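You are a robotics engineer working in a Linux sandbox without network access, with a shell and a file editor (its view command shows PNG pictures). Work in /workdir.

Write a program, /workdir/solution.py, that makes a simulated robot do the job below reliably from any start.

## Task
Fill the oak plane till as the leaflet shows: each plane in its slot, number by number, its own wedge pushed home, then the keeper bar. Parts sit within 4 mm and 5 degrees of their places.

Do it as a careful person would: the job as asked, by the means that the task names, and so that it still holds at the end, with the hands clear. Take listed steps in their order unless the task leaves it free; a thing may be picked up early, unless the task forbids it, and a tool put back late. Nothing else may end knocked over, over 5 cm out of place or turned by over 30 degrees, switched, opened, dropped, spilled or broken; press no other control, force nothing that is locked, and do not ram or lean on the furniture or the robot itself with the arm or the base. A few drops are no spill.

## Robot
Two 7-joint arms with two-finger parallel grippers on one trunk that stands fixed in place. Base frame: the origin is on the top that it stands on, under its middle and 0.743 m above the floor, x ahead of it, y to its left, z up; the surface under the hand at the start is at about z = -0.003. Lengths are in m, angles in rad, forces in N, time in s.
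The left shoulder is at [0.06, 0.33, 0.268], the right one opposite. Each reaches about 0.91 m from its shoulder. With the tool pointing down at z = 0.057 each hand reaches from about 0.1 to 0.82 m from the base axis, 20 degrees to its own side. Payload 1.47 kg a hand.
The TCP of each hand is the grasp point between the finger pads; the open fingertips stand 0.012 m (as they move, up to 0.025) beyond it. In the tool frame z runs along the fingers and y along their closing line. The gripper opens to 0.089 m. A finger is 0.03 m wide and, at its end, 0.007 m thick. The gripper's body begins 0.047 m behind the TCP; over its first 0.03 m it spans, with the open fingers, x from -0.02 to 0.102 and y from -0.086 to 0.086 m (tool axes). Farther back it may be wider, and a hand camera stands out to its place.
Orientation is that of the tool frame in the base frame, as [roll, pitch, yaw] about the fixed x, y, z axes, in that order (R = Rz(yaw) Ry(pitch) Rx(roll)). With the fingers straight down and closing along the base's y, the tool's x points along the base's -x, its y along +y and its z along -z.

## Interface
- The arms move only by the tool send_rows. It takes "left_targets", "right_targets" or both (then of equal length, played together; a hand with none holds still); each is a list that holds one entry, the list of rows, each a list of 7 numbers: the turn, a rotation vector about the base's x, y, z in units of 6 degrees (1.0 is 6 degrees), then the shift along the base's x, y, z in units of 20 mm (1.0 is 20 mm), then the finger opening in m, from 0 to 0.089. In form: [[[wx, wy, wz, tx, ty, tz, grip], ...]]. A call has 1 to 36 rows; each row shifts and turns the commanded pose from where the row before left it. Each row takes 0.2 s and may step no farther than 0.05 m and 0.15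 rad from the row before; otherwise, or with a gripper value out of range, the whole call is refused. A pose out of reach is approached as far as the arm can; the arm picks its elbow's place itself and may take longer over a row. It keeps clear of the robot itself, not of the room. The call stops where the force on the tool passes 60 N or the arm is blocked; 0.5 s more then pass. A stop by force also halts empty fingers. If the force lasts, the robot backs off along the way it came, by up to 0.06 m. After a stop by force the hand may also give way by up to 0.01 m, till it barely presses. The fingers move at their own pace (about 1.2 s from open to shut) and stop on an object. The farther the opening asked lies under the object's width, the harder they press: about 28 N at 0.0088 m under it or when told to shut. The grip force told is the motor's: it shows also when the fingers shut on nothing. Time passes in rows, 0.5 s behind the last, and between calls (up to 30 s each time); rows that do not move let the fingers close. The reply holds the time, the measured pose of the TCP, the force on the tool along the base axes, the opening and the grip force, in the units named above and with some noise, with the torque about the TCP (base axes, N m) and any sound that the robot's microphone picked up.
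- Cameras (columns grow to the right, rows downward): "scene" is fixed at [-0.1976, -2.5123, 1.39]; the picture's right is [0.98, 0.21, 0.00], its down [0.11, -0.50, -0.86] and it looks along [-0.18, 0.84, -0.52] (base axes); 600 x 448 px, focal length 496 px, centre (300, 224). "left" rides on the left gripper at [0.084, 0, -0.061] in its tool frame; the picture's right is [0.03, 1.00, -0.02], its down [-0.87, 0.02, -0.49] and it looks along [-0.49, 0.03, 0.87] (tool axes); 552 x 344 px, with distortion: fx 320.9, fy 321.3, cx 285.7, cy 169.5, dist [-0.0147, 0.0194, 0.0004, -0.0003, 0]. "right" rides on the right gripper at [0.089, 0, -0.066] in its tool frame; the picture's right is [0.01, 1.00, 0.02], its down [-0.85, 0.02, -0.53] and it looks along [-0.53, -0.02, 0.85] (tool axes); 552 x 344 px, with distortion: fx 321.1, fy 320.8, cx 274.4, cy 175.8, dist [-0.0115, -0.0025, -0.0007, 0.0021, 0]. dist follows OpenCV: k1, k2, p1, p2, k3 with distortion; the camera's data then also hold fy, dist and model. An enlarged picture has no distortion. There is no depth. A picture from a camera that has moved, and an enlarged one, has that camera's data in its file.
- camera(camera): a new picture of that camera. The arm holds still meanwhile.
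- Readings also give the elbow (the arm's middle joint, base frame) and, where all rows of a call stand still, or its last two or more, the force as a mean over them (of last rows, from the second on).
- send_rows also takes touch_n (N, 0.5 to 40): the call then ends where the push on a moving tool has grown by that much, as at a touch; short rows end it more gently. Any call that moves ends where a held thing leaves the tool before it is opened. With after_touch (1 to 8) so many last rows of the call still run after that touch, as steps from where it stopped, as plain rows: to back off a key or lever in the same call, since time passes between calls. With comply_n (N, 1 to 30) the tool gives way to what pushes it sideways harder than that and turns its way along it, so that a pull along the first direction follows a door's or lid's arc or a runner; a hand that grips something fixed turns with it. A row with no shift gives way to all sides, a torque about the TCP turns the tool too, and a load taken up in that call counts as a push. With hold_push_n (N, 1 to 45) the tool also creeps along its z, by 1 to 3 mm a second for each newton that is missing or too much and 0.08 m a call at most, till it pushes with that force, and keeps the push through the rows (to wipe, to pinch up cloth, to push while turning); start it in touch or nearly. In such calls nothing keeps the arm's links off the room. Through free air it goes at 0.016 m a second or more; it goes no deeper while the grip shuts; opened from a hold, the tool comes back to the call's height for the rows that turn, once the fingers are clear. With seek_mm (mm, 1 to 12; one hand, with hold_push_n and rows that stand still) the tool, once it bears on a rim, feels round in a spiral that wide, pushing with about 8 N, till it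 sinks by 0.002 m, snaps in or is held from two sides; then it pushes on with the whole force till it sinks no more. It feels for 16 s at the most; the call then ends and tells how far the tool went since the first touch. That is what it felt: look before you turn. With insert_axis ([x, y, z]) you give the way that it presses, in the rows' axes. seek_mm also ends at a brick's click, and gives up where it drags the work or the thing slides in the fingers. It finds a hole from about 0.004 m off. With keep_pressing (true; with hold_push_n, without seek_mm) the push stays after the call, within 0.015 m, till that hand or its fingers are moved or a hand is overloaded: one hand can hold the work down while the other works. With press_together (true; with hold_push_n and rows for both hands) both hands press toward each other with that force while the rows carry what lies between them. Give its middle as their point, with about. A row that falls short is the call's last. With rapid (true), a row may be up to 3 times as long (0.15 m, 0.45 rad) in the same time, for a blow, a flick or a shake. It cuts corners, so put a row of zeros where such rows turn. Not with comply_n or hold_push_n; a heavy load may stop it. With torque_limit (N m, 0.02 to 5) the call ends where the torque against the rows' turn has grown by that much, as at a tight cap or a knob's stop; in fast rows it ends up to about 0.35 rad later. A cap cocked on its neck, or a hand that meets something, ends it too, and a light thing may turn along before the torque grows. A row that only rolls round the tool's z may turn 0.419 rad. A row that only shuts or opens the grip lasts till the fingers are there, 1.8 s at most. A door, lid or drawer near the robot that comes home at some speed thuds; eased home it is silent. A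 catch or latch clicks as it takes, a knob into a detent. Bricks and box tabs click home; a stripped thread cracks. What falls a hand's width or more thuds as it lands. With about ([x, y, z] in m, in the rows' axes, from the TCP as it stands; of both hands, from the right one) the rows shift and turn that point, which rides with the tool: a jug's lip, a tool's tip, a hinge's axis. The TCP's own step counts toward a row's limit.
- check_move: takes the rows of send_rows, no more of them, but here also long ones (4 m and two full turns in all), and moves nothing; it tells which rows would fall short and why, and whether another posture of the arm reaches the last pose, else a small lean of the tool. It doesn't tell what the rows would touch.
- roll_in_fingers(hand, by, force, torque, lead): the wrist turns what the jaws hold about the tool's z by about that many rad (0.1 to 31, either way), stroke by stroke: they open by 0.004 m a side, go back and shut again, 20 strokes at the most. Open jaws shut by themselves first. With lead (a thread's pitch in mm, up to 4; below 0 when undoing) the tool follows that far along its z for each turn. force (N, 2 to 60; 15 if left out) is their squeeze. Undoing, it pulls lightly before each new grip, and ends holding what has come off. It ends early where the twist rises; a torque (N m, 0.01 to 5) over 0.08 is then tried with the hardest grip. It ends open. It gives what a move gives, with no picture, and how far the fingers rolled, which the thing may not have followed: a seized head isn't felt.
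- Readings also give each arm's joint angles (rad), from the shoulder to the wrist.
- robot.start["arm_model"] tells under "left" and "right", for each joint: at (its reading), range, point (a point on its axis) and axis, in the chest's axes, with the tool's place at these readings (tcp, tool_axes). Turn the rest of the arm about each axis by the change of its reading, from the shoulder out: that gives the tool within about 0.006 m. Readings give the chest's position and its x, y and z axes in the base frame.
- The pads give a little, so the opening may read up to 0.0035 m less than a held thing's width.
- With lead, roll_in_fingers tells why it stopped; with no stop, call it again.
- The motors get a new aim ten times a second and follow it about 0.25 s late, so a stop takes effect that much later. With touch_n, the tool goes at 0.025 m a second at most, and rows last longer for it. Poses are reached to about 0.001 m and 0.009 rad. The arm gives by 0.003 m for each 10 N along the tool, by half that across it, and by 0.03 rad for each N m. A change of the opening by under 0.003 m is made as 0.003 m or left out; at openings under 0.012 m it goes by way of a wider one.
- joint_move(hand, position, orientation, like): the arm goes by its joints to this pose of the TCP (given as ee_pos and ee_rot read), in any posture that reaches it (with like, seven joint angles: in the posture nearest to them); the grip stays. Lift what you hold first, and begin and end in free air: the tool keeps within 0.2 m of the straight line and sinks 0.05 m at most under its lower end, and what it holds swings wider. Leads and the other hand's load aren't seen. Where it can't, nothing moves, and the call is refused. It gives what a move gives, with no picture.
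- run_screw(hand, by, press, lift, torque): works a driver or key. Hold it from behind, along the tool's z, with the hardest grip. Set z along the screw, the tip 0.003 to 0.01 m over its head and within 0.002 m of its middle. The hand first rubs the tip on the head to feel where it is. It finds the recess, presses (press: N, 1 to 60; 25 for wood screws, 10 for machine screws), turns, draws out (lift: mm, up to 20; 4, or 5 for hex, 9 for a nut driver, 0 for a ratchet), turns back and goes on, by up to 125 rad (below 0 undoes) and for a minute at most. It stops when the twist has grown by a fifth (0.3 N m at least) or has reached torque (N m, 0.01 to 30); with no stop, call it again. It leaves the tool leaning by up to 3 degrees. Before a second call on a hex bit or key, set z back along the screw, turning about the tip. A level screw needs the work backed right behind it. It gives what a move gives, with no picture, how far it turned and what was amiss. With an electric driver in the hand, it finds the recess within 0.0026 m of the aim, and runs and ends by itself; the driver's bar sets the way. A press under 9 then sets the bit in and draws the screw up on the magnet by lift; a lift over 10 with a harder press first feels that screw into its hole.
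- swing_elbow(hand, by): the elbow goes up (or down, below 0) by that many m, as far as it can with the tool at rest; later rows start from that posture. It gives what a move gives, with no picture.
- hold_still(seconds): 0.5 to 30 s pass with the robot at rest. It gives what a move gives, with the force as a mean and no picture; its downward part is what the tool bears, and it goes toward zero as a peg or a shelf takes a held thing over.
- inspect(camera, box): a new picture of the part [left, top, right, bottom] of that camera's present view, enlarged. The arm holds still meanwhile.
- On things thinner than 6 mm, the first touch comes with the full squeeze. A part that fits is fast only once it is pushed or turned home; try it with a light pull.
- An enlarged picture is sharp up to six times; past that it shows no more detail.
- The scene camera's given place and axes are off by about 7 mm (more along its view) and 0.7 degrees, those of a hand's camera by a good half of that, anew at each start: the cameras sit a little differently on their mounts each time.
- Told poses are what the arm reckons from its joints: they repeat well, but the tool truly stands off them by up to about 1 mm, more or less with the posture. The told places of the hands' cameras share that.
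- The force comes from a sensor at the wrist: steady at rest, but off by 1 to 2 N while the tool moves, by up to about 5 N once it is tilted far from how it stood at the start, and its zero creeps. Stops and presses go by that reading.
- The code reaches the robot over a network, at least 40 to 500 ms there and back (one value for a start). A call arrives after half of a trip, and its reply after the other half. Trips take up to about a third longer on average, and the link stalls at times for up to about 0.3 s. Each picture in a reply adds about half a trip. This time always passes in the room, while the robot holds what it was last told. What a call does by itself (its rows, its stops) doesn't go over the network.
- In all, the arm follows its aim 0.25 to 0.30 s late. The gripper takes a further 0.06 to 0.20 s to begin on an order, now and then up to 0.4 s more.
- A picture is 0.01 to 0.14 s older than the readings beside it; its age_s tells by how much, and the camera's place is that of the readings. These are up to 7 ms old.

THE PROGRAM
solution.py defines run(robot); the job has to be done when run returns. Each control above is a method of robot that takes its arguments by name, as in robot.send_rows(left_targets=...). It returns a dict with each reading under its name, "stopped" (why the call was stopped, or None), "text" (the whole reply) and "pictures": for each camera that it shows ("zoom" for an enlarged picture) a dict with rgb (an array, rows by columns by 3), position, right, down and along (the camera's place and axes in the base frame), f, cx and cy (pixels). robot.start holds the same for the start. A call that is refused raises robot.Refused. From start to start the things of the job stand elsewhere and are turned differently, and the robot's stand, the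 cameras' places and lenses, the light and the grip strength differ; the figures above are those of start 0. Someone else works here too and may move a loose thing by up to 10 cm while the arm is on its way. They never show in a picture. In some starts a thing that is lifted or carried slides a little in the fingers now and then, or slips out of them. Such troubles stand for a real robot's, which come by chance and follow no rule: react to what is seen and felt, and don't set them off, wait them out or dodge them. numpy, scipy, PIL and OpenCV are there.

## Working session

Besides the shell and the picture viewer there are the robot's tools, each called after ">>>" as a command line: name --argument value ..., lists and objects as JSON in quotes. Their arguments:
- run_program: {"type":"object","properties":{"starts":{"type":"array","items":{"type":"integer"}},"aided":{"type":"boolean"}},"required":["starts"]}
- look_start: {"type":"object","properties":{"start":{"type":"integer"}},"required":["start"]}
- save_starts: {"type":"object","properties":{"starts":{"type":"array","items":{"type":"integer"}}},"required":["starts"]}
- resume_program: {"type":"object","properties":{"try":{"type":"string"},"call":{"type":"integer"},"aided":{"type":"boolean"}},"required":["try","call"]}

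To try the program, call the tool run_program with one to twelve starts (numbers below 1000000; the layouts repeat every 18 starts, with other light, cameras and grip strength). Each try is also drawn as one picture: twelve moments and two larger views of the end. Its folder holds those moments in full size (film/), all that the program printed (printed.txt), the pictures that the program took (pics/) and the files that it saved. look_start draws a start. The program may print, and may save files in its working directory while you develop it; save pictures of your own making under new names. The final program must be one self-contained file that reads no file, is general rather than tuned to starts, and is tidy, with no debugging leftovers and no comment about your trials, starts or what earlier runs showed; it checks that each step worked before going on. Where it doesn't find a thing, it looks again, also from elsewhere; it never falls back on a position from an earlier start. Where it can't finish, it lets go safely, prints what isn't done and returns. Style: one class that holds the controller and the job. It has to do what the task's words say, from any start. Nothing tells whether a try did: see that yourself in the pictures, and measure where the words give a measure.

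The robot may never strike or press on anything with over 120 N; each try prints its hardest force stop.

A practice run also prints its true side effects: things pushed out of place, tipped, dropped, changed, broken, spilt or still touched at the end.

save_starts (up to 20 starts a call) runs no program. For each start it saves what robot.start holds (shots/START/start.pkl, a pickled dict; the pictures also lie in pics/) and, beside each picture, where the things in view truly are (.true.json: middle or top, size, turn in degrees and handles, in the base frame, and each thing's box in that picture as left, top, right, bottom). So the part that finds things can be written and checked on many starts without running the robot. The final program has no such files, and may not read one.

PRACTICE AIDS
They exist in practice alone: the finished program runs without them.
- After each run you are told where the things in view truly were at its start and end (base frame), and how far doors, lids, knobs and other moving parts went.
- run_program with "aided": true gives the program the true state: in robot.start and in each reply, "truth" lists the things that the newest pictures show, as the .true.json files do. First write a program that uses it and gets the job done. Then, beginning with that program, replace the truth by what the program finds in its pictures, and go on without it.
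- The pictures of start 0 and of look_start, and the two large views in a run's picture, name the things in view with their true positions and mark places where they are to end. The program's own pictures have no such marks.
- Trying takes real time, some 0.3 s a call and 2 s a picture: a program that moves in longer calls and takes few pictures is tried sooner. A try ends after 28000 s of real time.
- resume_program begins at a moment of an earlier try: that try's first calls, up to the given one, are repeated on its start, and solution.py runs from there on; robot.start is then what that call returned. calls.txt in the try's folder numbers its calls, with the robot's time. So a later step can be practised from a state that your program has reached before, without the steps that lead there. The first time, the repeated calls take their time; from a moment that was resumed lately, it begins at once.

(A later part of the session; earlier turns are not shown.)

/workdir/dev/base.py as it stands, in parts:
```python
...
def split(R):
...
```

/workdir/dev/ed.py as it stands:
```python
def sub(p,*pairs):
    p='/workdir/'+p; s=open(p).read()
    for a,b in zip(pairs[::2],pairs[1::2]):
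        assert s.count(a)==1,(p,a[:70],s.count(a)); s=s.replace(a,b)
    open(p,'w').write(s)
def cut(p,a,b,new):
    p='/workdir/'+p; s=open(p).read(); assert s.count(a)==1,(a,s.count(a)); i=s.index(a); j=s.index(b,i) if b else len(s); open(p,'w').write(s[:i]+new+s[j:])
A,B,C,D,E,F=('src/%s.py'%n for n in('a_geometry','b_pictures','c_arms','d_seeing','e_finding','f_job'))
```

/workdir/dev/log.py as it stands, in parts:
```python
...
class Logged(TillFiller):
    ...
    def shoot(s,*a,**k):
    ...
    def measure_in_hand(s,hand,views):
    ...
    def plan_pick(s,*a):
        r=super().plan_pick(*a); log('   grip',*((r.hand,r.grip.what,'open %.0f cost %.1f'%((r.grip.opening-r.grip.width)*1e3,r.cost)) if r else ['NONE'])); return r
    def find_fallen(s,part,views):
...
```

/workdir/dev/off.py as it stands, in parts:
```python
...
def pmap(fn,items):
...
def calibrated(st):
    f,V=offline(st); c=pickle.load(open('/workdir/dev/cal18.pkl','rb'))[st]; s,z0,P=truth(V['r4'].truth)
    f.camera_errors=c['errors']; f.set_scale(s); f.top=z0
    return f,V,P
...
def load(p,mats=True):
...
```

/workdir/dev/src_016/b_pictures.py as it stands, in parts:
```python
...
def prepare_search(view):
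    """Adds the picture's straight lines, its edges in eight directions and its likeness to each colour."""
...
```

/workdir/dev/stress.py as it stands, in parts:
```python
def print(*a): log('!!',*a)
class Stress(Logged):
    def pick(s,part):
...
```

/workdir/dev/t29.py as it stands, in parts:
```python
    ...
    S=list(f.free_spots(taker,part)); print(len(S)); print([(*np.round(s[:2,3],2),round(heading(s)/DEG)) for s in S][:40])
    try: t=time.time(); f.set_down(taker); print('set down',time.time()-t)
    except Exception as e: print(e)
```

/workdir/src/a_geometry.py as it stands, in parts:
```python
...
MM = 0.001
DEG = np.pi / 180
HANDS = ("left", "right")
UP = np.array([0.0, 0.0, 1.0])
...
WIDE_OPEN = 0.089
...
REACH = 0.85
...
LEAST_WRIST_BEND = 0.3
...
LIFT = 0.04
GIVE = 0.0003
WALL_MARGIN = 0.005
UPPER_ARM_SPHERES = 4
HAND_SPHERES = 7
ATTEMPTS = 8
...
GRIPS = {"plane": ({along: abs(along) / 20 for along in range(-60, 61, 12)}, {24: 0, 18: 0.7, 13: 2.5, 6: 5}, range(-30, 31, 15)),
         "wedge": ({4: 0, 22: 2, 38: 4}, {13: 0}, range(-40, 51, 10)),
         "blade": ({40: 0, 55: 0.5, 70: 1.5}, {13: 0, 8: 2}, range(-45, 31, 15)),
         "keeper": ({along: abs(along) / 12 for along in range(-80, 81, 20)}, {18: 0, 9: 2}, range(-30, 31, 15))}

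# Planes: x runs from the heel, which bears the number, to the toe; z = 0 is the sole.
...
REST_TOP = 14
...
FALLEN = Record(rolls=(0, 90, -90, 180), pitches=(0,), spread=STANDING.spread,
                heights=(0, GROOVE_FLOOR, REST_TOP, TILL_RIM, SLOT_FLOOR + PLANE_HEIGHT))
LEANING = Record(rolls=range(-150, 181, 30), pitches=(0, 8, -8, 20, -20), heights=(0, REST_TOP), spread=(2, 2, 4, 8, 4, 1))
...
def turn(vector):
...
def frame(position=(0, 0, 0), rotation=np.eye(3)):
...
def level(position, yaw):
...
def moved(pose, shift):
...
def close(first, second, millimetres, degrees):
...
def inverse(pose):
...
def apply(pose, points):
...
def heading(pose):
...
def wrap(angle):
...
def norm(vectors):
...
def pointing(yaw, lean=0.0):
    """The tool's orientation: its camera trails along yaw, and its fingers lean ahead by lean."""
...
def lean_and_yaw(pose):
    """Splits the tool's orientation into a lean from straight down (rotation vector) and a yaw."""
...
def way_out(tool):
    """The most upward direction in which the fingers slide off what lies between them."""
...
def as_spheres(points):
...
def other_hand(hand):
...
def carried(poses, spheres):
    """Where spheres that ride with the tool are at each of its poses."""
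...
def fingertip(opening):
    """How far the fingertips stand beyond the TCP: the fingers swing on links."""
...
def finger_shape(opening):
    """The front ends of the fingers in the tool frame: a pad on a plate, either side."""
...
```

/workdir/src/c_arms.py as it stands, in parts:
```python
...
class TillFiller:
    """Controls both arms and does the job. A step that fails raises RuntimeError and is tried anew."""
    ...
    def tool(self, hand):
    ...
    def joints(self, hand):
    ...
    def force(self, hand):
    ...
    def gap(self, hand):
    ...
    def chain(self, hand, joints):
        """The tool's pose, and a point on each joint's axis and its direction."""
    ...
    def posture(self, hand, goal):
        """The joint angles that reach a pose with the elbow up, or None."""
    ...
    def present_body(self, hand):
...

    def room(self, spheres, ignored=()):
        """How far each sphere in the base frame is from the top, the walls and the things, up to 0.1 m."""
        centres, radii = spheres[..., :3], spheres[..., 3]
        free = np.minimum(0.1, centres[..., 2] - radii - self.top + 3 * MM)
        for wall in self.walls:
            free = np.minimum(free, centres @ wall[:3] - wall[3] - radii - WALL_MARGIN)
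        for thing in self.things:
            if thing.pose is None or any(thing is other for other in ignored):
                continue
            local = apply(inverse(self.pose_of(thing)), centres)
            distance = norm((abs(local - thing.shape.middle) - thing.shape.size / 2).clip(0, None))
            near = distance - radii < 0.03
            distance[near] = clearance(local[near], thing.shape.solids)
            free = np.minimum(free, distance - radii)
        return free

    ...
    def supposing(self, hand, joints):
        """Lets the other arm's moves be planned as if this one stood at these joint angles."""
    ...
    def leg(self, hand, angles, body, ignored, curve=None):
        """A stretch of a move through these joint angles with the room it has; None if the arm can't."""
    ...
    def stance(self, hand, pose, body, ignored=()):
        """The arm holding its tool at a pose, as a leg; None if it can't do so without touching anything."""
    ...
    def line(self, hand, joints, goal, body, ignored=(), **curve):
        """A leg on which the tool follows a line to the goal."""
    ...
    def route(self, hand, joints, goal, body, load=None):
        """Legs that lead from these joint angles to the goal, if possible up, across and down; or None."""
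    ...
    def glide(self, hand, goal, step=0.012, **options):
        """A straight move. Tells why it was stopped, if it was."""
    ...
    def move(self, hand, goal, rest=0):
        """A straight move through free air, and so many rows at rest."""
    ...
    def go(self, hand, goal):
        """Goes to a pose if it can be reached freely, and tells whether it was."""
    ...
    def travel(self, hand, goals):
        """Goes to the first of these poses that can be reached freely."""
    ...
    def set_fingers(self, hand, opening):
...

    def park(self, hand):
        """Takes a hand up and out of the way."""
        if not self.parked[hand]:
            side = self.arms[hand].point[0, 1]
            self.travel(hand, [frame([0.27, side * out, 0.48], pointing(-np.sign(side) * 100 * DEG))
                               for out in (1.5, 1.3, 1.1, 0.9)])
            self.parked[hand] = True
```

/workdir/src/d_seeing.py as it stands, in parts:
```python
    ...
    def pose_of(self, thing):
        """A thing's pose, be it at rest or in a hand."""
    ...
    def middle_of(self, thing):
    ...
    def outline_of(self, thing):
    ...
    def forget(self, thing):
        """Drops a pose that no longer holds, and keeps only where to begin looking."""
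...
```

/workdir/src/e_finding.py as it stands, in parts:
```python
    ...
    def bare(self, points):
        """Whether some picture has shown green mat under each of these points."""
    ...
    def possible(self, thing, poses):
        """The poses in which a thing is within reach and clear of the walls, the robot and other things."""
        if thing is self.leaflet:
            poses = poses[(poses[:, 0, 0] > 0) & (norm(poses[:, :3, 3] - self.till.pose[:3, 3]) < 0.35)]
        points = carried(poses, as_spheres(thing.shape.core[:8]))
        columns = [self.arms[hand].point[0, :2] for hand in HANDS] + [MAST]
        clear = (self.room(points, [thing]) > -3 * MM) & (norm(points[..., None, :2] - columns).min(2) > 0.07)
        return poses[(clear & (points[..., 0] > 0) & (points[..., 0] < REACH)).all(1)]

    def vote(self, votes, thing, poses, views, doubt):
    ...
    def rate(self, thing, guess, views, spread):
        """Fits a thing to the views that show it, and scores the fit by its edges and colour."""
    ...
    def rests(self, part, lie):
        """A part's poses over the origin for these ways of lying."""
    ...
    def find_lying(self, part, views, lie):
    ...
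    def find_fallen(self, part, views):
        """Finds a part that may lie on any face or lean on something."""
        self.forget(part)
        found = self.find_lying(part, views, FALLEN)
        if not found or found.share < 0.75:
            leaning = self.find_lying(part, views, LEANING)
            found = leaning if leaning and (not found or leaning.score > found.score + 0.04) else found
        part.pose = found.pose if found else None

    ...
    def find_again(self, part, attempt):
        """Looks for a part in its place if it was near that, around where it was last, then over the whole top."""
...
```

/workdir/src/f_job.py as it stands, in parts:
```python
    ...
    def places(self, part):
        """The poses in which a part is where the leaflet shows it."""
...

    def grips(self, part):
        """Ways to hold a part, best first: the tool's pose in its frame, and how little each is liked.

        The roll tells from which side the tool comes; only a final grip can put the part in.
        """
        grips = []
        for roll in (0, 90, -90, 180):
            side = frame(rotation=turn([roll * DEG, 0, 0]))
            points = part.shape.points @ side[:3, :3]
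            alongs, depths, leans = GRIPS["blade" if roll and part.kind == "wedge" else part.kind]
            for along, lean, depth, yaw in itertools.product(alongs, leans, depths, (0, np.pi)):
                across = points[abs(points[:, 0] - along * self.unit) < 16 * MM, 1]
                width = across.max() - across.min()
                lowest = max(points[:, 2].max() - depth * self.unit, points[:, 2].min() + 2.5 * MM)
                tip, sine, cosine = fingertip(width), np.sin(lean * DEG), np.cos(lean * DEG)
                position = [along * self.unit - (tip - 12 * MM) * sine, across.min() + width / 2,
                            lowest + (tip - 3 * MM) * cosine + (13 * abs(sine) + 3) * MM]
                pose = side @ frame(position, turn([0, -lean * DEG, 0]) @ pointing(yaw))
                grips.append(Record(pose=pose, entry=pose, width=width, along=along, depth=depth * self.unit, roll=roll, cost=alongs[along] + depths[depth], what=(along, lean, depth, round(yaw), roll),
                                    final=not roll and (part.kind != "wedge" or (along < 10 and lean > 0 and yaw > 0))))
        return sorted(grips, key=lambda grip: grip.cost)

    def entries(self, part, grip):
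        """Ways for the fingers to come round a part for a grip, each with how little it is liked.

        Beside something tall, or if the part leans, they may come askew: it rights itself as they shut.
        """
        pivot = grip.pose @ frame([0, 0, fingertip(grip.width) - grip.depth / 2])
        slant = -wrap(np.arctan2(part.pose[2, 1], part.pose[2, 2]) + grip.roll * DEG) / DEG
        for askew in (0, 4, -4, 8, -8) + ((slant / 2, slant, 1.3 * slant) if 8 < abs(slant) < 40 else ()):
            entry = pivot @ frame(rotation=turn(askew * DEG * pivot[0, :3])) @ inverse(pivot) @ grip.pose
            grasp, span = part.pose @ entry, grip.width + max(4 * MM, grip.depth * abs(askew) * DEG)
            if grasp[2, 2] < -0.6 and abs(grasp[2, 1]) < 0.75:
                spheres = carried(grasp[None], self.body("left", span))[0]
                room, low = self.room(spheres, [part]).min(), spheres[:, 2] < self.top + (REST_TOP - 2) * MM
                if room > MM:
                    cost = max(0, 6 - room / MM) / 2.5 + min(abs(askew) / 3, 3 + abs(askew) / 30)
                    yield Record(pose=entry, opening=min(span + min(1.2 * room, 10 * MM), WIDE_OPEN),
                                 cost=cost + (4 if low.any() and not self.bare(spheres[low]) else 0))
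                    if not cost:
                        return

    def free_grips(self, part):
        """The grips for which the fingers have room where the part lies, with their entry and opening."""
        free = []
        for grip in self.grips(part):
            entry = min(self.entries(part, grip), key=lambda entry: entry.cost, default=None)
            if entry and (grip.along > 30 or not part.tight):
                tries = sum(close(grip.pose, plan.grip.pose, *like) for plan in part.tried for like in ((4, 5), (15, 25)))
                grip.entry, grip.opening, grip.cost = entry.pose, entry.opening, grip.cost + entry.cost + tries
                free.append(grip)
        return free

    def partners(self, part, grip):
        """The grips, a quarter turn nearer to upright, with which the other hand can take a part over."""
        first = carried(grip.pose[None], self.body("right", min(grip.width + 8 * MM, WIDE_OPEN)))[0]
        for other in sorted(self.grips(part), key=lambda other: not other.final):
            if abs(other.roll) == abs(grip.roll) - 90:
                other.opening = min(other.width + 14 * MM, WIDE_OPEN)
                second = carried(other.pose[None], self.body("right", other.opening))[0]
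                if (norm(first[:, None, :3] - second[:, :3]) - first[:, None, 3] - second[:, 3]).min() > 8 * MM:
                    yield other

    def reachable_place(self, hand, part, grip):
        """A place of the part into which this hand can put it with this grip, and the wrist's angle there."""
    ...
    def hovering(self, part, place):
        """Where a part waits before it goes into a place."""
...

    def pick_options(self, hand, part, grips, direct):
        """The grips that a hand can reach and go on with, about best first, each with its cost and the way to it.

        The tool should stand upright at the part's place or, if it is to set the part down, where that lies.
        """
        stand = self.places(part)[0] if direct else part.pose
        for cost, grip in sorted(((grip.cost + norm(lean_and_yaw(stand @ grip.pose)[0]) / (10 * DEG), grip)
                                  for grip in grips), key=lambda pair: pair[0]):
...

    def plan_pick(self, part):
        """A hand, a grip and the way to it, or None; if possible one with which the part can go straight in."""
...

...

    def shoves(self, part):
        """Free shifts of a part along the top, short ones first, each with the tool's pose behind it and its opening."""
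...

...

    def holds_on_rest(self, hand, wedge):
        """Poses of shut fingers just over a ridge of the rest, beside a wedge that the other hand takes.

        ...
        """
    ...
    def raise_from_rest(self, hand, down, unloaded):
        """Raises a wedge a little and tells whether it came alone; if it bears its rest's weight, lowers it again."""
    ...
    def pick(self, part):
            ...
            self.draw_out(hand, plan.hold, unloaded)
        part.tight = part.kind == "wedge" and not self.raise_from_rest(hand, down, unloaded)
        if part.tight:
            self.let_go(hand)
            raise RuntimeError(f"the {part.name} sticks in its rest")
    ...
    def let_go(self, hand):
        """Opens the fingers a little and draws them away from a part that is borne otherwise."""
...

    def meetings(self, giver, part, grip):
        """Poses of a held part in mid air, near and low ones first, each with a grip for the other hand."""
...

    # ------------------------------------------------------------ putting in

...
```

View /tmp/a.png

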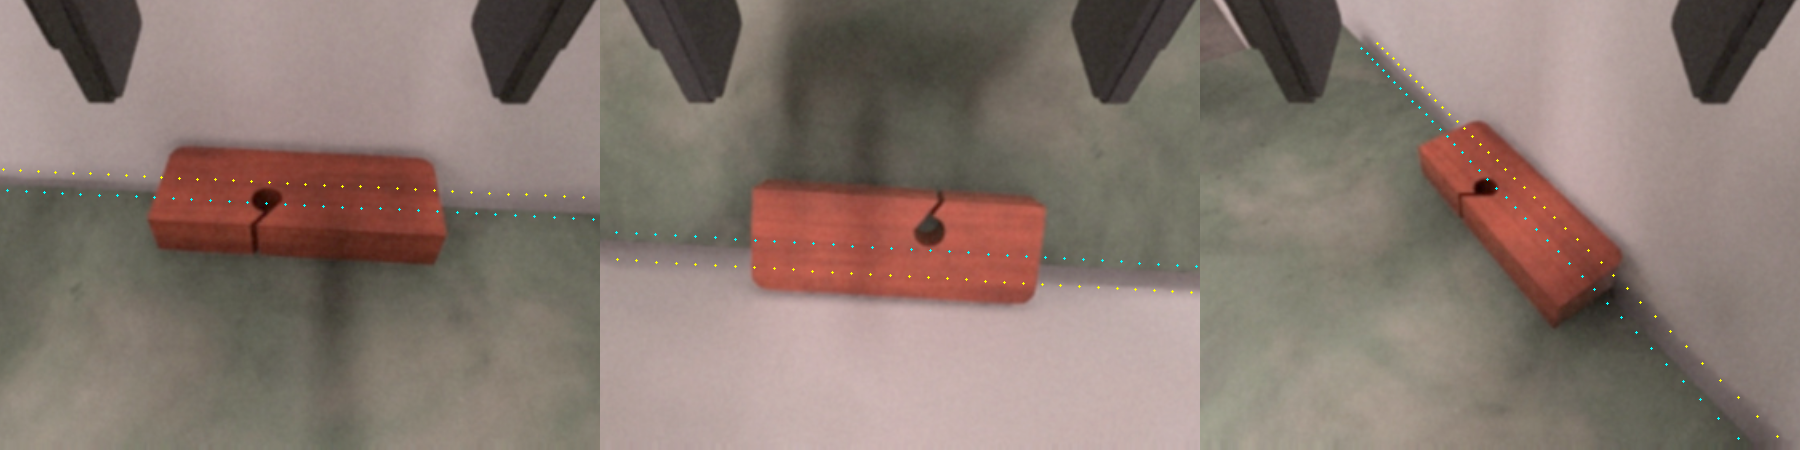

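```bash
cd /workdir; cp -r src dev/src_038; cat > /tmp/e.py <<'E'
import sys; sys.path.insert(0,'/workdir/dev')
from ed import *
sub(A,'''         "blade": ({40: 0, 55: 0.5, 70: 1.5}, {13: 0, 8: 2}, range(-45, 31, 15)),
''','''         "blade": ({40: 0, 55: 0.5, 70: 1.5}, {13: 0, 8: 2}, range(-45, 31, 15)),
         "head": ({2: 0, 12: 1}, {13: 0, 9: 1.5}, range(-30, 31, 15)),
''','WALL_MARGIN = 0.005\n','WALL_MARGIN = 0.005\nOVERHANG = 0.03\n')
sub(C,'def room(self, spheres, ignored=()):','def room(self, spheres, ignored=(), wall_margin=WALL_MARGIN):','- radii - WALL_MARGIN)','- radii - wall_margin)',
'''        if not self.parked[hand]:
            side = self.arms[hand].point[0, 1]
            self.travel(hand, [frame([0.27, side * out, 0.48], pointing(-np.sign(side) * 100 * DEG))
                               for out in (1.5, 1.3, 1.1, 0.9)])
''','''        if not self.parked[hand]:
            self.travel(hand, self.parking(hand))
''','''    def park(self, hand):''','''    def parking(self, hand):
        side = self.arms[hand].point[0, 1]
        return [frame([0.27, side * out, 0.48], pointing(-np.sign(side) * 100 * DEG)) for out in (1.5, 1.3, 1.1, 0.9)]

    def park(self, hand):''')
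sub(E,'''        clear = (self.room(points, [thing]) > -3 * MM) & (norm(points[..., None, :2] - columns).min(2) > 0.07)
        return poses[(clear & (points[..., 0] > 0) & (points[..., 0] < REACH)).all(1)]
''','''        clear = (self.room(points, [thing], -OVERHANG) > -3 * MM) & (norm(points[..., None, :2] - columns).min(2) > 0.07)
        above = (poses[:, 2, :3] @ thing.shape.lines[:, 0].T).min(1) + poses[:, 2, 3] > self.top - 5 * MM
        return poses[above & (clear & (points[..., 0] > 0) & (points[..., 0] < REACH)).all(1)]
''','''            leaning = self.find_lying(part, views, LEANING)
            found = leaning if leaning and (not found or leaning.score > found.score + 0.04) else found
''','''            loosened = found and self.rate(part, found.pose, views, LEANING.spread)
            for other in filter(None, (loosened, self.find_lying(part, views, LEANING))):
                found = other if not found or other.score > found.score + 0.04 else found
''')
cut(F,'    def grips(self, part):','    def free_grips(','''    def grips(self, part):
        """Ways to hold a part, best first: the tool's pose in its frame, and how little each is liked.

        The roll tells from which side the tool comes. Only a final grip can put the part in; a loose
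        one takes a leaning part by its edges, only to set it down.
        """
        grips, slant = [], round(np.arctan2(part.pose[2, 1], part.pose[2, 2]) / DEG)
        for roll in (0, 90, -90, 180) + ((-slant,) if 10 < slant % 90 < 80 else ()):
            side, loose = frame(rotation=turn([roll * DEG, 0, 0])), roll % 90 > 0
            points = part.shape.points @ side[:3, :3]
            by = part.kind if part.kind != "wedge" or not roll else "blade" if abs(roll) == 90 else "head"
            alongs, depths, leans = GRIPS[by]
            for along, lean, depth, yaw in itertools.product(alongs, leans, depths, (0, np.pi)):
                across = points[abs(points[:, 0] - along * self.unit) < 16 * MM, 1]
                width = across.max() - across.min()
                lowest = max(points[:, 2].max() - depth * self.unit, points[:, 2].min() + 2.5 * MM)
                tip, sine, cosine = fingertip(width), np.sin(lean * DEG), np.cos(lean * DEG)
                position = [along * self.unit - (tip - 12 * MM) * sine, across.min() + width / 2,
                            lowest + (tip - 3 * MM) * cosine + (13 * abs(sine) + 3) * MM]
                pose = side @ frame(position, turn([0, -lean * DEG, 0]) @ pointing(yaw))
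                final = not roll and (part.kind != "wedge" or (along < 10 and lean > 0 and yaw > 0))
                grips.append(Record(pose=pose, entry=pose, width=width, along=along, depth=depth * self.unit, roll=roll, what=(along, lean, depth, round(yaw), roll),
                                    final=final, loose=loose, cost=alongs[along] + depths[depth] + 3 * loose))
        return sorted(grips, key=lambda grip: grip.cost)

    def entries(self, part, grip):
        """Ways for the fingers to come round a part for a grip, each with how little it is liked.

        Beside something tall they may come askew: the part rights itself as they shut. Where no
        mat was seen they may meet the wedges' rest, and they will if the part lies on that.
        """
        pivot = grip.pose @ frame([0, 0, fingertip(grip.width) - grip.depth / 2])
        shelved = self.outline_of(part)[:, 2].min() > self.top + 5 * MM
        for askew in (0, 4, -4, 8, -8):
            entry = pivot @ frame(rotation=turn(askew * DEG * pivot[0, :3])) @ inverse(pivot) @ grip.pose
            grasp, span = part.pose @ entry, grip.width + 4 * MM
            if grasp[2, 2] < -0.6 and abs(grasp[2, 1]) < 0.75:
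                spheres = carried(grasp[None], self.body("left", span))[0]
                room, low = self.room(spheres, [part]).min(), spheres[:, 2] < self.top + (REST_TOP - 1) * MM
                risky = room > MM and low.any() and not self.bare(spheres[low])
                if room > MM and not (risky and shelved):
                    cost = max(0, 6 - room / MM) / 2.5 + abs(askew) / 3 + 4 * risky
                    yield Record(pose=entry, opening=min(span + min(1.2 * room, 10 * MM), WIDE_OPEN), cost=cost)
                    if not cost:
                        return

''')
cut(F,'    def pick_options(','    def plan_pick(','''    def way_on(self, hand, joints, part, grip, target=None):
        """Whether an arm that takes a part can lift it and carry it on: level to its place, else over its own side."""
        loaded = self.body(hand, grip.width, part, inverse(grip.pose))
        lift = self.line(hand, joints, moved(self.chain(hand, joints)[0], LIFT * UP), loaded, [part])
        goal = frame([0.4, 0.8 * self.arms[hand].point[0, 1], self.top + 0.22], pointing(np.pi))
        if target:
            goal = self.hovering(part, target.place) @ grip.pose
        legs = lift and self.route(hand, lift.joints, goal, loaded, part)
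        return legs and not (target and any(leg.curve is None for leg in legs))

    def pick_options(self, hand, part, grips, direct):
        """The grips that a hand can reach and go on with, about best first, each with its cost and the way to it.

        The tool should stand upright at the part's place or, if it is to set the part down, where that lies.
        """
        stand = self.places(part)[0] if direct else part.pose
        for cost, grip in sorted(((grip.cost + norm(lean_and_yaw(stand @ grip.pose)[0]) / (10 * DEG), grip)
                                  for grip in grips), key=lambda pair: pair[0]):
            grasp, body = part.pose @ grip.entry, self.body(hand, grip.opening)
            there = self.stance(hand, grasp, body, [part])
            target = there and direct and self.reachable_place(hand, part, grip)
            if not there or (direct and not target):
                continue
            if grip.roll and not grip.loose and not any(self.partners(part, grip)):
                continue
            with self.supposing(hand, there.joints):
                hold = next(self.holds_on_rest(other_hand(hand), part), None) if part.tight else None
            if part.tight and not hold:
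                continue
            legs = self.route(hand, self.joints(hand), moved(grasp, 0.1 * way_out(grasp)), body)
            last = legs and self.line(hand, legs[-1].joints, grasp, body, [part])
            if last and last.room.min() > 0 and self.way_on(hand, last.joints, part, grip, target):
                twist = abs(target.wrist - there.joints[6]) if direct else 0
                yield Record(hand=hand, grip=grip, legs=legs, cost=cost + 0.3 * twist, hold=hold)

''')
cut(F,'    def shoves(self, part):','    def holds_on_rest(','''    def shifts(self, part):
        """Free shifts of a part along the top, short ones first."""
        points = self.outline_of(part)
        least = min(self.room(as_spheres(points), [part]).min(), 0) - 2 * MM
        for distance, quarter in itertools.product((0.04, 0.08, 0.13, 0.2), range(4)):
            for veer in (0, 6, -6):
                way = turn((heading(part.pose) + (90 * quarter + veer) * DEG) * UP)[:, 0]
                path = points + np.linspace(0, distance, 12)[:, None, None] * way
                front = path[-1][points @ way > (points @ way).max() - 5 * MM]
                if self.room(as_spheres(np.vstack(path)), [part]).min() > least and self.bare(front[::5] + 0.01 * way):
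                    yield distance * way
                    break

    def strokes(self, part, way):
        """Where the fingers begin to shift a part, their opening, and whether they bear on it or push from behind."""
        points, middle, across = self.outline_of(part), self.middle_of(part), np.cross(UP, way)
        bearing, opening = np.arctan2(way[1], way[0]), np.clip(0.7 * np.ptp(points @ across) - 0.025, 0, 0.06)
        behind = middle + ((points - middle) @ way).min() * way - 0.026 * way
        behind[2] = points[:, 2].min() + min(0.3 * np.ptp(points[:, 2]), 0.01) + 4 * MM
        for side in (1, -1) if self.bare(behind[None]) else ():
            rotation = pointing(bearing + (side - 1) * np.pi / 2, side * 15 * DEG)
            yield frame(behind - fingertip(opening) * rotation[:, 2], rotation), opening, False
        top, fingers = points[points[:, 2] > points[:, 2].max() - 2.5 * MM], finger_shape(0).points
        spot = top.mean(0) + 0.25 * np.ptp(top @ way) * way
        for lean, toward, yaw in itertools.product((0, 20, 35), (way, across, -across), (0, 180, 90, -90)):
            rotation = turn(lean * DEG * np.cross(UP, toward)) @ pointing(bearing + yaw * DEG)
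            tips = fingers @ rotation.T
            yield frame(spot - tips[tips[:, 2] < tips[:, 2].min() + 0.5 * MM].mean(0), rotation), 0, True

    def stroke_for(self, hand, part, shift):
        """The first stroke with which a hand can make a shift without touching anything else, or None."""
        self.park(other_hand(hand))
        for start, opening, bearing in self.strokes(part, shift / norm(shift)):
            body = self.body(hand, opening)
            ready = self.stance(hand, start, body, [part])
            along = ready and self.line(hand, ready.joints, moved(start, shift), body, [part])
            if along and along.room.min() > 2 * MM:
                return start, opening, bearing
        return None

    def shove(self, part):
        """Pushes or drags a part that the fingers can't get round to where they can."""
        lying = part.pose
        for shift, hand in itertools.product(list(self.shifts(part)), HANDS):
            stroke = self.stroke_for(hand, part, shift)
            part.pose = moved(lying, shift)
            helps, part.pose = stroke and self.plan_pick(part), lying
            if not helps:
                continue
            start, opening, bearing = stroke
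            self.park(other_hand(hand))
            self.set_fingers(hand, opening)
            if self.go(hand, moved(start, 0.03 * UP)):
                touched = self.glide(hand, moved(start, -0.01 * bearing * UP), 0.002, touch_n=4)
                if bearing and touched:
                    self.glide(hand, moved(self.aims[hand], -14 * GIVE * UP), 0.002)
                if bearing == bool(touched):
                    self.glide(hand, moved(self.aims[hand], shift * (1 + 0.01 / norm(shift))), touch_n=12 + 8 * bearing)
                    part.pose = moved(lying, shift)
                self.glide(hand, moved(self.aims[hand], 0.05 * UP - 0.005 * shift / norm(shift)))
                if part.pose is not lying:
                    return

    def close_on(self, hand, part, grip):
        """Brings the open fingers round a part from just outside and shuts them; gives the force in free air."""
        grasp = self.pose_of(part) @ grip.entry
        outside = moved(grasp, 0.04 * way_out(grasp))
        play = 3 * MM if part.kind == "wedge" and grip.roll % 180 else MM + 0.01 * grip.width
        least, most = (5 * MM, grip.width + 4 * MM) if grip.loose else (grip.width - play, grip.width + play)
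        self.move(hand, outside, rest=3)
        unloaded = self.force(hand)
        if not self.glide(hand, grasp, touch_n=6) or close(self.tool(hand), grasp, 4, 2):
            self.set_fingers(hand, 0)
            if least < self.gap(hand) + 0.2 * MM < most + 1.5 * MM * any(self.held.values()):
                part.in_hand = inverse(self.tool(hand)) @ grasp @ inverse(grip.pose)
                part.in_hand[1, 3] = inverse(grip.pose)[1, 3]
                self.held = {hand: part, other_hand(hand): None}
                return unloaded
            self.set_fingers(hand, grip.opening)
        self.glide(hand, outside)
        if not any(self.held.values()):
            self.forget(part)
        raise RuntimeError(f"the fingers didn't get round the {part.name}")

''')
sub(F,'''        part.tight = part.kind == "wedge" and not self.raise_from_rest(hand, down, unloaded)
        if part.tight:
''','''        stuck = part.kind == "wedge" and not self.raise_from_rest(hand, down, unloaded)
        part.tight = stuck and not plan.grip.roll
        if stuck:
''')
cut(F,'    def meetings(','    # ------------------------------------------------------------ putting in','''    def can_take(self, taker, part, pose, grip, giving):
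        """Whether a hand can take a part at a pose from the other arm at the joint angles giving, and go on with it."""
        giver, grasp, body = other_hand(taker), pose @ grip.pose, self.body(taker, grip.opening)
        with self.supposing(giver, giving):
            legs = (self.stance(taker, grasp, body, [part])
                    and self.route(taker, self.joints(taker), moved(grasp, 0.08 * way_out(grasp)), body))
            last = legs and self.line(taker, legs[-1].joints, grasp, body, [part])
        with self.supposing(giver, self.posture(giver, self.parking(giver)[0])):
            return last and last.joints[5] > 1.5 * LEAST_WRIST_BEND and self.way_on(taker, last.joints, part, grip)

    def meetings(self, giver, part, grip):
        """Poses of a held part in mid air, near and low ones first, each with a grip for the other hand.

        Grips with which that hand can put the part in come first.
        """
        here, taker = self.middle_of(part), other_hand(giver)
        spots = itertools.product((0.3, 0.38, 0.46), np.arange(-0.3, 0.45, 0.1), self.top + np.array([0.12, 0.19, 0.26]))
        spots = sorted(spots, key=lambda spot: norm(spot - here) + spot[2])
        others = list(itertools.islice(self.partners(part, grip), 40))
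        direct = [other for other in others if self.reachable_place(taker, part, other)]
        for some, spot, yaw in itertools.product((direct[:10], others[::3]), spots, (0, 180, 35, -35, 145, -145)):
            for roll in {other.roll for other in some}:
                slant = turn([-(grip.roll / 2 if abs(grip.roll) == 90 else 1.5 * roll) * DEG, 0, 0])
                pose = level(spot, yaw * DEG) @ frame(rotation=slant) @ frame(-part.shape.middle)
                giving = self.stance(giver, pose @ inverse(part.in_hand), self.present_body(giver))
                taking = giving and next((other for other in some if other.roll == roll
                                          and self.can_take(taker, part, pose, other, giving.joints)), None)
                if taking:
                    yield pose, taking

    def hand_over(self, giver, grip):
        """Passes a part that lay on its side to the other hand; gives that hand and its grip."""
        part, taker = self.held[giver], other_hand(giver)
        for pose, other in self.meetings(giver, part, grip):
            self.park(taker)
            self.set_fingers(taker, other.opening)
            grasp = pose @ other.pose
            if self.go(giver, pose @ inverse(part.in_hand)) and self.go(taker, moved(grasp, 0.08 * way_out(grasp))):
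                self.measure_in_hand(giver, [self.shoot(hand, self.outline_of(part)) for hand in HANDS])
                self.close_on(taker, part, other)
                self.let_go(giver)
                self.park(giver)
                return taker, other
        raise RuntimeError(f"the hands can't meet to turn the {part.name}")

    def free_spots(self, hand, part, margin):
        """Upright poses of a part on bare mat, with a margin around it, those handiest for this arm first."""
        handy = (np.array([0.42, self.arms[hand].point[0, 1]]) + self.middle_of(part)[:2]) / 2
        grid = sorted(itertools.product(np.arange(0.18, 0.66, 0.04), np.arange(-0.6, 0.7, 0.04)),
                      key=lambda spot: norm(spot - handy))
        around = np.array(list(itertools.product(np.linspace(-0.5, 0.5, 9), (-0.5, 0, 0.5), (0,))))
        around = around * (part.shape.size + 2 * margin)
        yaws = sorted(np.arange(-180, 180, 30) * DEG, key=lambda yaw: abs(wrap(yaw - heading(self.pose_of(part)))))
        for spot, yaw in itertools.product(grid, yaws):
            pose = level([*spot, self.top], yaw)
            points = apply(pose, around)
            if self.room(as_spheres(points + 0.01 * UP), [part]).min() > 0.012 and self.bare(points):
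                yield pose @ frame(part.shape.middle * [-1, -1, 0])

    def set_down(self, hand):
        """Puts the held part on the mat, if possible where this hand can take it anew with a good grip."""
        part = self.held[hand]
        self.park(other_hand(hand))
        body, grip = self.body(hand, min(self.gap(hand) + 8 * MM, WIDE_OPEN)), inverse(part.in_hand)
        wanted = [good for good in self.grips(part)
                  if good.final and not good.cost and (self.places(part)[0] @ good.pose)[2, 2] < -0.96]
        roll = np.arctan2(-grip[1, 2], -grip[2, 2]) / DEG
        face, = self.rests(part, Record(rolls=(roll,), pitches=(0,), heights=(0,)))
        for margin, choosy in ((0.04, True), (0.015, True), (0.04, False), (0.015, False)):
            for upright in self.free_spots(hand, part, margin):
                pose = moved(upright, -self.top * UP) @ frame([0, -face[1, :3] @ part.shape.middle, 0]) @ face
                if (self.stance(hand, pose @ grip, body, [part])
                        and (not choosy or any(self.stance(hand, upright @ good.pose, body, [part]) for good in wanted))
                        and self.go(hand, moved(pose @ grip, 0.045 * UP))):
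                    self.glide(hand, moved(pose @ grip, -0.01 * UP), 0.004, touch_n=6)
                    self.let_go(hand)
                    part.pose = pose
                    if 10 < roll % 90 < 80:
                        self.forget(part)
                    return
        raise RuntimeError(f"there is no place to set the {part.name} down")

    def fetch(self, part):
        """Brings a part over its place with a grip that can put it in; gives the hand that holds it."""
        for attempt in range(3):
            if part.pose is None:
                self.find_again(part, attempt)
            plan = self.pick(part)
            hand, grip = plan.hand, plan.grip
            while grip.roll and not grip.loose:
                hand, grip = self.hand_over(hand, grip)
            target = self.reachable_place(hand, part, grip)
            over = target and self.hovering(part, target.place) @ inverse(part.in_hand)
            if target and any(self.go(hand, moved(over, extra * UP)) for extra in (0, -0.009, 0.013)):
                return hand
            self.set_down(hand)
        raise RuntimeError(f"no grip on the {part.name} leads to its place")

''')
E
python3 /tmp/e.py; cd dev; cat > t31.py <<'E'
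"""offline: find_fallen, then fetch with the fake robot"""
from off import *
import io,traceback
def six(T): return np.r_[T[:3,3]*1e3,Rotation.from_matrix(T[:3,:3]).as_euler('xyz',degrees=True)].round()
def one(p):
    out=[p[8:]]; f,views,d,by=load(p); part=by[d['parts'][0]]; t0=time.time(); cache='/tmp/pose_'+p[8:].replace('/','_')
    def say(*a): out.append('  %.0fs '%(time.time()-t0)+' '.join(map(str,a)))
    if os.path.exists(cache): part.pose=pickle.load(open(cache,'rb'))
    else: f.find_fallen(part,[prepare_search(v) for v in views]); pickle.dump(part.pose,open(cache,'wb'))
    o=d['state']['truth'].get(part.name,{}); say(six(part.pose@frame(part.shape.middle)),o.get('centre'),o.get('tilt'))
    f.shoot=f.measure=f.measure_in_hand=lambda *a,**k:None
    def again(part,a): raise RuntimeError('look again')
    f.find_again=again
    def close_on(h,pt,g): say('close',h,g.what,'cost %.1f'%g.cost,six(f.pose_of(pt)@g.entry)); f.robot.width=g.width; return TillFiller.close_on(f,h,pt,g)
    def stroke(h,pt,s):
        r=TillFiller.stroke_for(f,h,pt,s)
        if r: say('stroke',h,(s*1e3).round(),six(r[0]),r[1:])
        return r
    def sd(h): TillFiller.set_down(f,h); say('set down',part.pose is not None and six(part.pose))
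    f.close_on=close_on; f.stroke_for=stroke; f.set_down=sd
    sr=f.robot.send_rows
    def rows(**k):
        r=sr(**k); return dict(r,stopped='touch') if k.get('touch_n')==4 and 'True' in out[-1] else r
    f.robot.send_rows=rows
    for k in range(2):
        try: say('over',f.fetch(part)); break
        except RuntimeError as e:
            say(e,part.near); break
        except Exception: say(traceback.format_exc()); break
    return '\n'.join(out)
import re
for r in pmap(one,[q for a in sys.argv[1:] for q in glob.glob('../runs/%s_start%s/v%04d*.pkl'%(*a.split('_')[:2],int(a.split('_')[2])))]): print(re.sub(' +',' ',r))
E
timeout 570 python3 t31.py 038_0_425 038_1_104 038_1_251 038_1_381 038_11_544 038_7_620 038_11_418 038_11_621
```

```text
038_start0/v0425_fallen_orange_wedge.pkl
 29s [ 346. -312. -1. -178. 9. 14.] [0.347, -0.312, -0.001] 169
 29s close right (12, 15, 9, 0, 180) cost 4.2 [ 314. -322. 34. 174. 5. -168.]
 30s close left (55, -15, 13, 3, 90) cost 0.5 [ 390. -285. 137. 134. 11. -11.]
 30s close right (4, 10, 13, 3, 0) cost 0.0 [ 407. -341. 134. 135. -7. 152.]
 30s over right
038_start1/v0104_fallen_orange_plane.pkl
 39s [326. 293. 5. -90. 0. 12.] [0.326, 0.292, 0.004] 90
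 41s stroke left [39. 8. 0.] [375. 304. 41. 180. 0. -78.] (0, True)
 43s there was no room to hold the orange plane [0.36 0.3 0. ]
038_start1/v0251_fallen_red_plane.pkl
 2s [353. 675. 8. 90. 0. 176.] [0.354, 0.675, 0.009] 90
 4s stroke left [ -3. -40. 0.] [346. 652. 49. 145. -0. 176.] (0, True)
 6s stroke left [ -6. -80. 0.] [346. 652. 49. 145. -0. 176.] (0, True)
 9s stroke left [ -9. -130. 0.] [346. 652. 49. 145. 0. 176.] (0, True)
 11s there was no room to hold the red plane [0.34 0.55 0.01]
038_start1/v0381_fallen_black_wedge.pkl
 39s [332. -68. 4. -3. 1. -4.] [0.331, -0.067, 0.003] 0
 41s there was no room to hold the black wedge [ 0.33 -0.07 0. ]
038_start11/v0544_fallen_cream_wedge.pkl
 51s [ 317. -291. 11. -180. 11. -10.] [0.317, -0.292, 0.011] 169
 51s close right (2, 0, 13, 0, 180) cost 0.0 [ 273. -284. 43. 180. -11. 170.]
 51s close left (55, -15, 13, 3, 90) cost 0.5 [ 310. -286. 136. 134. 11. -11.]
 52s close right (4, 10, 13, 3, 0) cost 0.0 [ 330. -343. 133. 135. -7. 152.]
 52s over right
038_start7/v0620_fallen_red_wedge.pkl
 25s [ 312. -205. 4. 90. 0. -0.] [0.312, -0.202, 0.005] 125
 25s stroke left [40. -0. 0.] [ 330. -202. 34. 180. 0. 180.] (0, True)
 26s stroke right [40. -0. 0.] [ 330. -202. 34. 180. 0. 180.] (0, True)
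 26s stroke left [-40. 0. 0.] [ 402. -206. 29. 180. 15. -0.] (np.float64(0.0), False)
 27s stroke right [-40. 0. 0.] [ 402. -206. 29. 180. 15. -0.] (np.float64(0.0), False)
 27s stroke left [ -4. -40. 0.] [ 300. -210. 34. 180. 0. 84.] (0, True)
 28s stroke right [ -4. -40. 0.] [ 300. -210. 34. 180. 0. 84.] (0, True)
 28s stroke left [80. -0. 0.] [ 330. -202. 34. 180. 0. 180.] (0, True)
 29s there was no room to hold the red wedge [ 0.39 -0.21 0. ]
038_start11/v0418_fallen_orange_wedge.pkl
 64s [ 288. -163. 10. 75. -1. 11.] [0.288, -0.163, 0.014] 56
 65s stroke left [39. 8. 0.] [ 278. -169. 40. 180. 0. -169.] (0, True)
 66s there was no room to hold the orange wedge [ 0.33 -0.16 0.01]
038_start11/v0621_fallen_red_wedge.pkl
 22s [ 309. -240. 15. 64. -1. 13.] [0.309, -0.24, 0.014] 58
 23s close right (2, -15, 13, 3, -64) cost 3.0 [ 264. -250. 39. 180. 14. 13.]
 23s set down False
 23s look again [ 0.54 -0.28 0.01]
```

```bash
cd /workdir; cat > /tmp/e.py <<'E'
import sys; sys.path.insert(0,'/workdir/dev')
from ed import *
sub(A,'{13: 0, 9: 1.5}','{13: 0, 9: 1.5, 6: 3}')
sub(F,'''        for roll in (0, 90, -90, 180) + ((-slant,) if 10 < slant % 90 < 80 else ()):
            side, loose = frame(rotation=turn([roll * DEG, 0, 0])), roll % 90 > 0
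''','''        for roll, loose in [(roll, False) for roll in FALLEN.rolls] + [(-slant, True)] * (abs(slant) > 10):
            side = frame(rotation=turn([roll * DEG, 0, 0]))
''','''            by = part.kind if part.kind != "wedge" or not roll else "blade" if abs(roll) == 90 else "head"
''','''            by = part.kind if part.kind != "wedge" or not roll else "head" if loose or roll == 180 else "blade"
''','''        shelved = self.outline_of(part)[:, 2].min() > self.top + 5 * MM
''','''        shelved = self.lies_raised(part)
''','''    def entries(self''','''    def lies_raised(self, part):
        return self.outline_of(part)[:, 2].min() > self.top + 4 * MM

    def entries(self''','if abs(other.roll) == abs(grip.roll) - 90:','if abs(other.roll) == abs(grip.roll) - 90 and not other.loose:',
'''        top, fingers = points[''','''        if self.lies_raised(part):
            return
        top, fingers = points[''')
E
python3 /tmp/e.py; cd dev; timeout 570 python3 t31.py 038_7_620 038_11_418 038_4_302 030_12_221; cat > t32.py <<'E'
from off import *
p='../runs/038_start1/v0381_fallen_black_wedge.pkl'; f,views,d,by=load(p); part=by['black wedge']; part.pose=pickle.load(open('/tmp/pose_'+p[8:].replace('/','_'),'rb'))
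print(f.room(as_spheres(f.outline_of(part)+.01*UP),[part]).min(),f.lies_raised(part))
for s in f.shifts(part):
    print(s, [round(f.room(carried(T[None],f.body('right',o)),[part]).min()*1e3) for T,o,b in f.strokes(part,s/norm(s))])
E
python3 t32.py
```

```text
038_start7/v0620_fallen_red_wedge.pkl
 0s [ 312. -205. 4. 90. 0. -0.] [0.312, -0.202, 0.005] 125
 1s close right (2, 0, 6, 0, -90) cost 6.7 [ 267. -205. 29. 180. 0. 180.]
 1s set down [ 449. -247. -3. 90. 0. 90.]
 2s close right (55, 0, 13, 0, -90) cost 0.7 [ 456. -194. 18. -180. 0. -90.]
 4s close left (4, 10, 13, 3, 0) cost 0.0 [ 427. -212. 128. -135. -7. 138.]
 5s over left
038_start11/v0418_fallen_orange_wedge.pkl
 0s [ 288. -163. 10. 75. -1. 11.] [0.288, -0.163, 0.014] 56
 1s close right (2, 0, 6, 0, -75) cost 6.0 [ 239. -173. 36. 180. 1. -169.]
 1s set down False
 1s look again [ 0.5 -0.28 0. ]
038_start4/v0302_fallen_black_wedge.pkl
 54s [ 205. -97. 8. 74. 1. -166.] [0.206, -0.097, 0.01] 61
 55s close right (2, 0, 9, 0, -74) cost 6.2 [248. -86. 32. 180. -1. 14.]
 55s set down False
 55s look again [ 0.3 -0.28 -0. ]
030_start12/v0221_fallen_orange_wedge.pkl
 41s [340. -59. 18. -27. 0. -1.] [0.339, -0.057, 0.017] 27
 41s close right (2, 0, 13, 3, 27) cost 3.6 [292. -58. 42. 180. 0. -1.]
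 42s set down False
 42s look again [ 0.22 -0.2 0.01]
0.0041689053945661025 False
[ 0.04 -0.    0.  ] [-11, -11, -17, -17, -8, -8, -17, -17, -8, -8, -17, -17, -8, -8, -17, -17, -8, -8, -30, -30, -1, -1, -6, -6, -7, -7, -17, -17, -11, -11, -36, -36, -16, -16, -4, -4, -6, -6]
[-0.04  0.    0.  ] [-37, -14, -17, -17, -8, -8, -17, -17, -8, -8, -17, -17, -8, -8, -17, -17, -8, -8, -6, -6, -6, -6, -30, -30, -1, -1, -17, -17, -8, -8, -4, -4, -6, -6, -36, -36, -16, -16]
[ 0.08 -0.01  0.  ] [-11, -11, -17, -17, -8, -8, -17, -17, -8, -8, -17, -17, -8, -8, -17, -17, -8, -8, -30, -30, -1, -1, -6, -6, -7, -7, -17, -17, -11, -11, -36, -36, -16, -16, -4, -4, -6, -6]
[-0.08  0.01  0.  ] [-37, -14, -17, -17, -8, -8, -17, -17, -8, -8, -17, -17, -8, -8, -17, -17, -8, -8, -6, -6, -6, -6, -30, -30, -1, -1, -17, -17, -8, -8, -4, -4, -6, -6, -36, -36, -16, -16]
[-0.13  0.01  0.  ] [-37, -14, -17, -17, -8, -8, -17, -17, -8, -8, -17, -17, -8, -8, -17, -17, -8, -8, -6, -6, -6, -6, -30, -30, -1, -1, -17, -17, -8, -8, -4, -4, -6, -6, -36, -36, -16, -16]
[-0.2   0.02  0.  ] [-37, -14, -17, -17, -8, -8, -17, -17, -8, -8, -17, -17, -8, -8, -17, -17, -8, -8, -6, -6, -6, -6, -30, -30, -1, -1, -17, -17, -8, -8, -4, -4, -6, -6, -36, -36, -16, -16]
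```

```bash
cd /workdir; cat > /tmp/e.py <<'E'
import sys; sys.path.insert(0,'/workdir/dev')
from ed import *
cut(F,'    def strokes(self','    def stroke_for(','''    def strokes(self, part, way):
        """Where the fingers begin to shift a part, their opening, and whether they bear on it or push from behind.

        Beside something tall the tool leans aside, and the fingertips keep within the part's outline.
        """
        points, middle, across = self.outline_of(part), self.middle_of(part), np.cross(UP, way)
        top = points[points[:, 2] > points[:, 2].max() - 2.5 * MM]
        behind = middle + ((points - middle) @ way).min() * way - 0.01 * way
        behind[2] = points[:, 2].min() + min(0.2 * np.ptp(points[:, 2]), 0.01)
        kinds = [(False, -15)] * int(self.bare(behind[None])) + [(True, 0), (True, 30)] * (not self.lies_raised(part))
        for aside, (bears, ahead), yaw in itertools.product((0, 20, -20, 35, -35), kinds, (0, 180, 90, -90)):
            opening = 0 if bears or aside or yaw % 180 else np.clip(0.7 * np.ptp(points @ across) - 0.025, 0, 0.06)
            rotation = turn(DEG * (ahead * across - aside * way)) @ pointing(np.arctan2(way[1], way[0]) + yaw * DEG)
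            tips, side = finger_shape(opening).points @ rotation.T, np.sign(aside) * across
            position = -tips[tips[:, 2] < tips[:, 2].min() + 0.5 * MM].mean(0)
            if bears:
                position += top.mean(0) + 0.25 * np.ptp(top @ way) * way
            else:
                position += behind - ((tips + position) @ way).max() * way
            position += max((points @ side).min() + 2 * MM - ((tips + position) @ side).min(), 0) * side
            yield frame(position, rotation), opening, bears

''')
s=open('/workdir/'+F).read(); i=s.index('def stroke_for'); j=s.index('def close_on'); s=s[:i]+s[i:j].replace('bearing','bears')+s[j:]; open('/workdir/'+F,'w').write(s)
E
python3 /tmp/e.py; cd dev; python3 t32.py; timeout 570 python3 t31.py 038_1_381 038_1_251 038_1_104
```

```text
0.0041689053945661025 False
[ 0.04 -0.    0.  ] [-12, -12, -8, -8, -17, -17, -8, -8, -17, -17, -8, -8, -14, -14, -27, -27, -30, -30, -19, -19, -31, -31, -22, -22, 0, 0, 6, 6, 0, 0, 7, 7, 1, 1, 7, 7, -15, -15, -36, -36, -27, -27, -24, -24, -27, -35, -32, -32, 3, 3, 6, 6, 3, 3, 4, 7, 4, 4, 2, 7]
[-0.04  0.    0.  ] [-38, -14, -13, -13, -17, -17, -8, -8, -17, -17, -8, -8, -41, 0, 7, 7, 0, 0, 7, 7, 1, 1, 7, 7, -36, -16, -25, -25, -30, -30, -19, -19, -31, -31, -17, -17, -46, -1, 7, 7, 3, 3, 6, 5, 4, 4, 7, 7, -38, -17, -36, -36, -27, -27, -24, -24, -27, -27, -22, -19]
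[ 0.08 -0.01  0.  ] [-12, -12, -8, -8, -17, -17, -8, -8, -17, -17, -8, -8, -14, -14, -27, -27, -30, -30, -19, -19, -31, -31, -22, -22, 0, 0, 6, 6, 0, 0, 7, 7, 1, 1, 7, 7, -15, -15, -36, -36, -27, -27, -24, -24, -27, -35, -32, -32, 3, 3, 6, 6, 3, 3, 4, 7, 4, 4, 2, 7]
[-0.08  0.01  0.  ] [-38, -14, -13, -13, -17, -17, -8, -8, -17, -17, -8, -8, -41, 0, 7, 7, 0, 0, 7, 7, 1, 1, 7, 7, -36, -16, -25, -25, -30, -30, -19, -19, -31, -31, -17, -17, -46, -1, 7, 7, 3, 3, 6, 5, 4, 4, 7, 7, -38, -17, -36, -36, -27, -27, -24, -24, -27, -27, -22, -19]
[-0.13  0.01  0.  ] [-38, -14, -13, -13, -17, -17, -8, -8, -17, -17, -8, -8, -41, 0, 7, 7, 0, 0, 7, 7, 1, 1, 7, 7, -36, -16, -25, -25, -30, -30, -19, -19, -31, -31, -17, -17, -46, -1, 7, 7, 3, 3, 6, 5, 4, 4, 7, 7, -38, -17, -36, -36, -27, -27, -24, -24, -27, -27, -22, -19]
[-0.2   0.02  0.  ] [-38, -14, -13, -13, -17, -17, -8, -8, -17, -17, -8, -8, -41, 0, 7, 7, 0, 0, 7, 7, 1, 1, 7, 7, -36, -16, -25, -25, -30, -30, -19, -19, -31, -31, -17, -17, -46, -1, 7, 7, 3, 3, 6, 5, 4, 4, 7, 7, -38, -17, -36, -36, -27, -27, -24, -24, -27, -27, -22, -19]
038_start1/v0381_fallen_black_wedge.pkl
 0s [332. -68. 4. -3. 1. -4.] [0.331, -0.067, 0.003] 0
 1s stroke left [40. -3. 0.] [ 250. -82. 25. -164. 20. -92.] (0, False)
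 1s stroke right [40. -3. 0.] [ 294. -85. 42. 149. 19. -100.] (0, True)
 1s stroke left [-40. 3. 0.] [ 410. -94. 25. -164. -20. 83.] (0, False)
 2s stroke right [-40. 3. 0.] [ 410. -94. 25. -164. -20. 83.] (0, False)
 2s stroke left [80. -6. 0.] [ 250. -82. 25. -164. 20. -92.] (0, False)
 3s stroke right [80. -6. 0.] [ 294. -85. 42. 149. 19. -100.] (0, True)
 3s stroke left [-80. 6. 0.] [ 410. -94. 25. -164. -20. 83.] (0, False)
 3s stroke right [-80. 6. 0.] [ 410. -94. 25. -164. -20. 83.] (0, False)
 4s stroke left [-130. 10. 0.] [ 410. -94. 25. -164. -20. 83.] (0, False)
 4s stroke right [-130. 10. 0.] [ 410. -94. 25. -164. -20. 83.] (0, False)
 5s there was no room to hold the black wedge [ 0.2 -0.06 0. ]
038_start1/v0251_fallen_red_plane.pkl
 0s [353. 675. 8. 90. 0. 176.] [0.354, 0.675, 0.009] 90
 4s stroke left [ -3. -40. 0.] [346. 654. 50. 150. 0. 176.] (0, True)
 9s stroke left [ -6. -80. 0.] [346. 654. 50. 150. 0. 176.] (0, True)
 14s stroke left [ -9. -130. 0.] [346. 654. 50. 150. 0. 176.] (0, True)
 18s stroke left [ -14. -200. 0.] [346. 654. 50. 150. 0. 176.] (0, True)
 22s there was no room to hold the red plane [0.35 0.68 0.01]
038_start1/v0104_fallen_orange_plane.pkl
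 0s [326. 293. 5. -90. 0. 12.] [0.326, 0.292, 0.004] 90
 3s stroke left [39. 8. 0.] [375. 304. 41. 180. 0. -78.] (0, True)
 7s there was no room to hold the orange plane [0.36 0.3 0. ]
```

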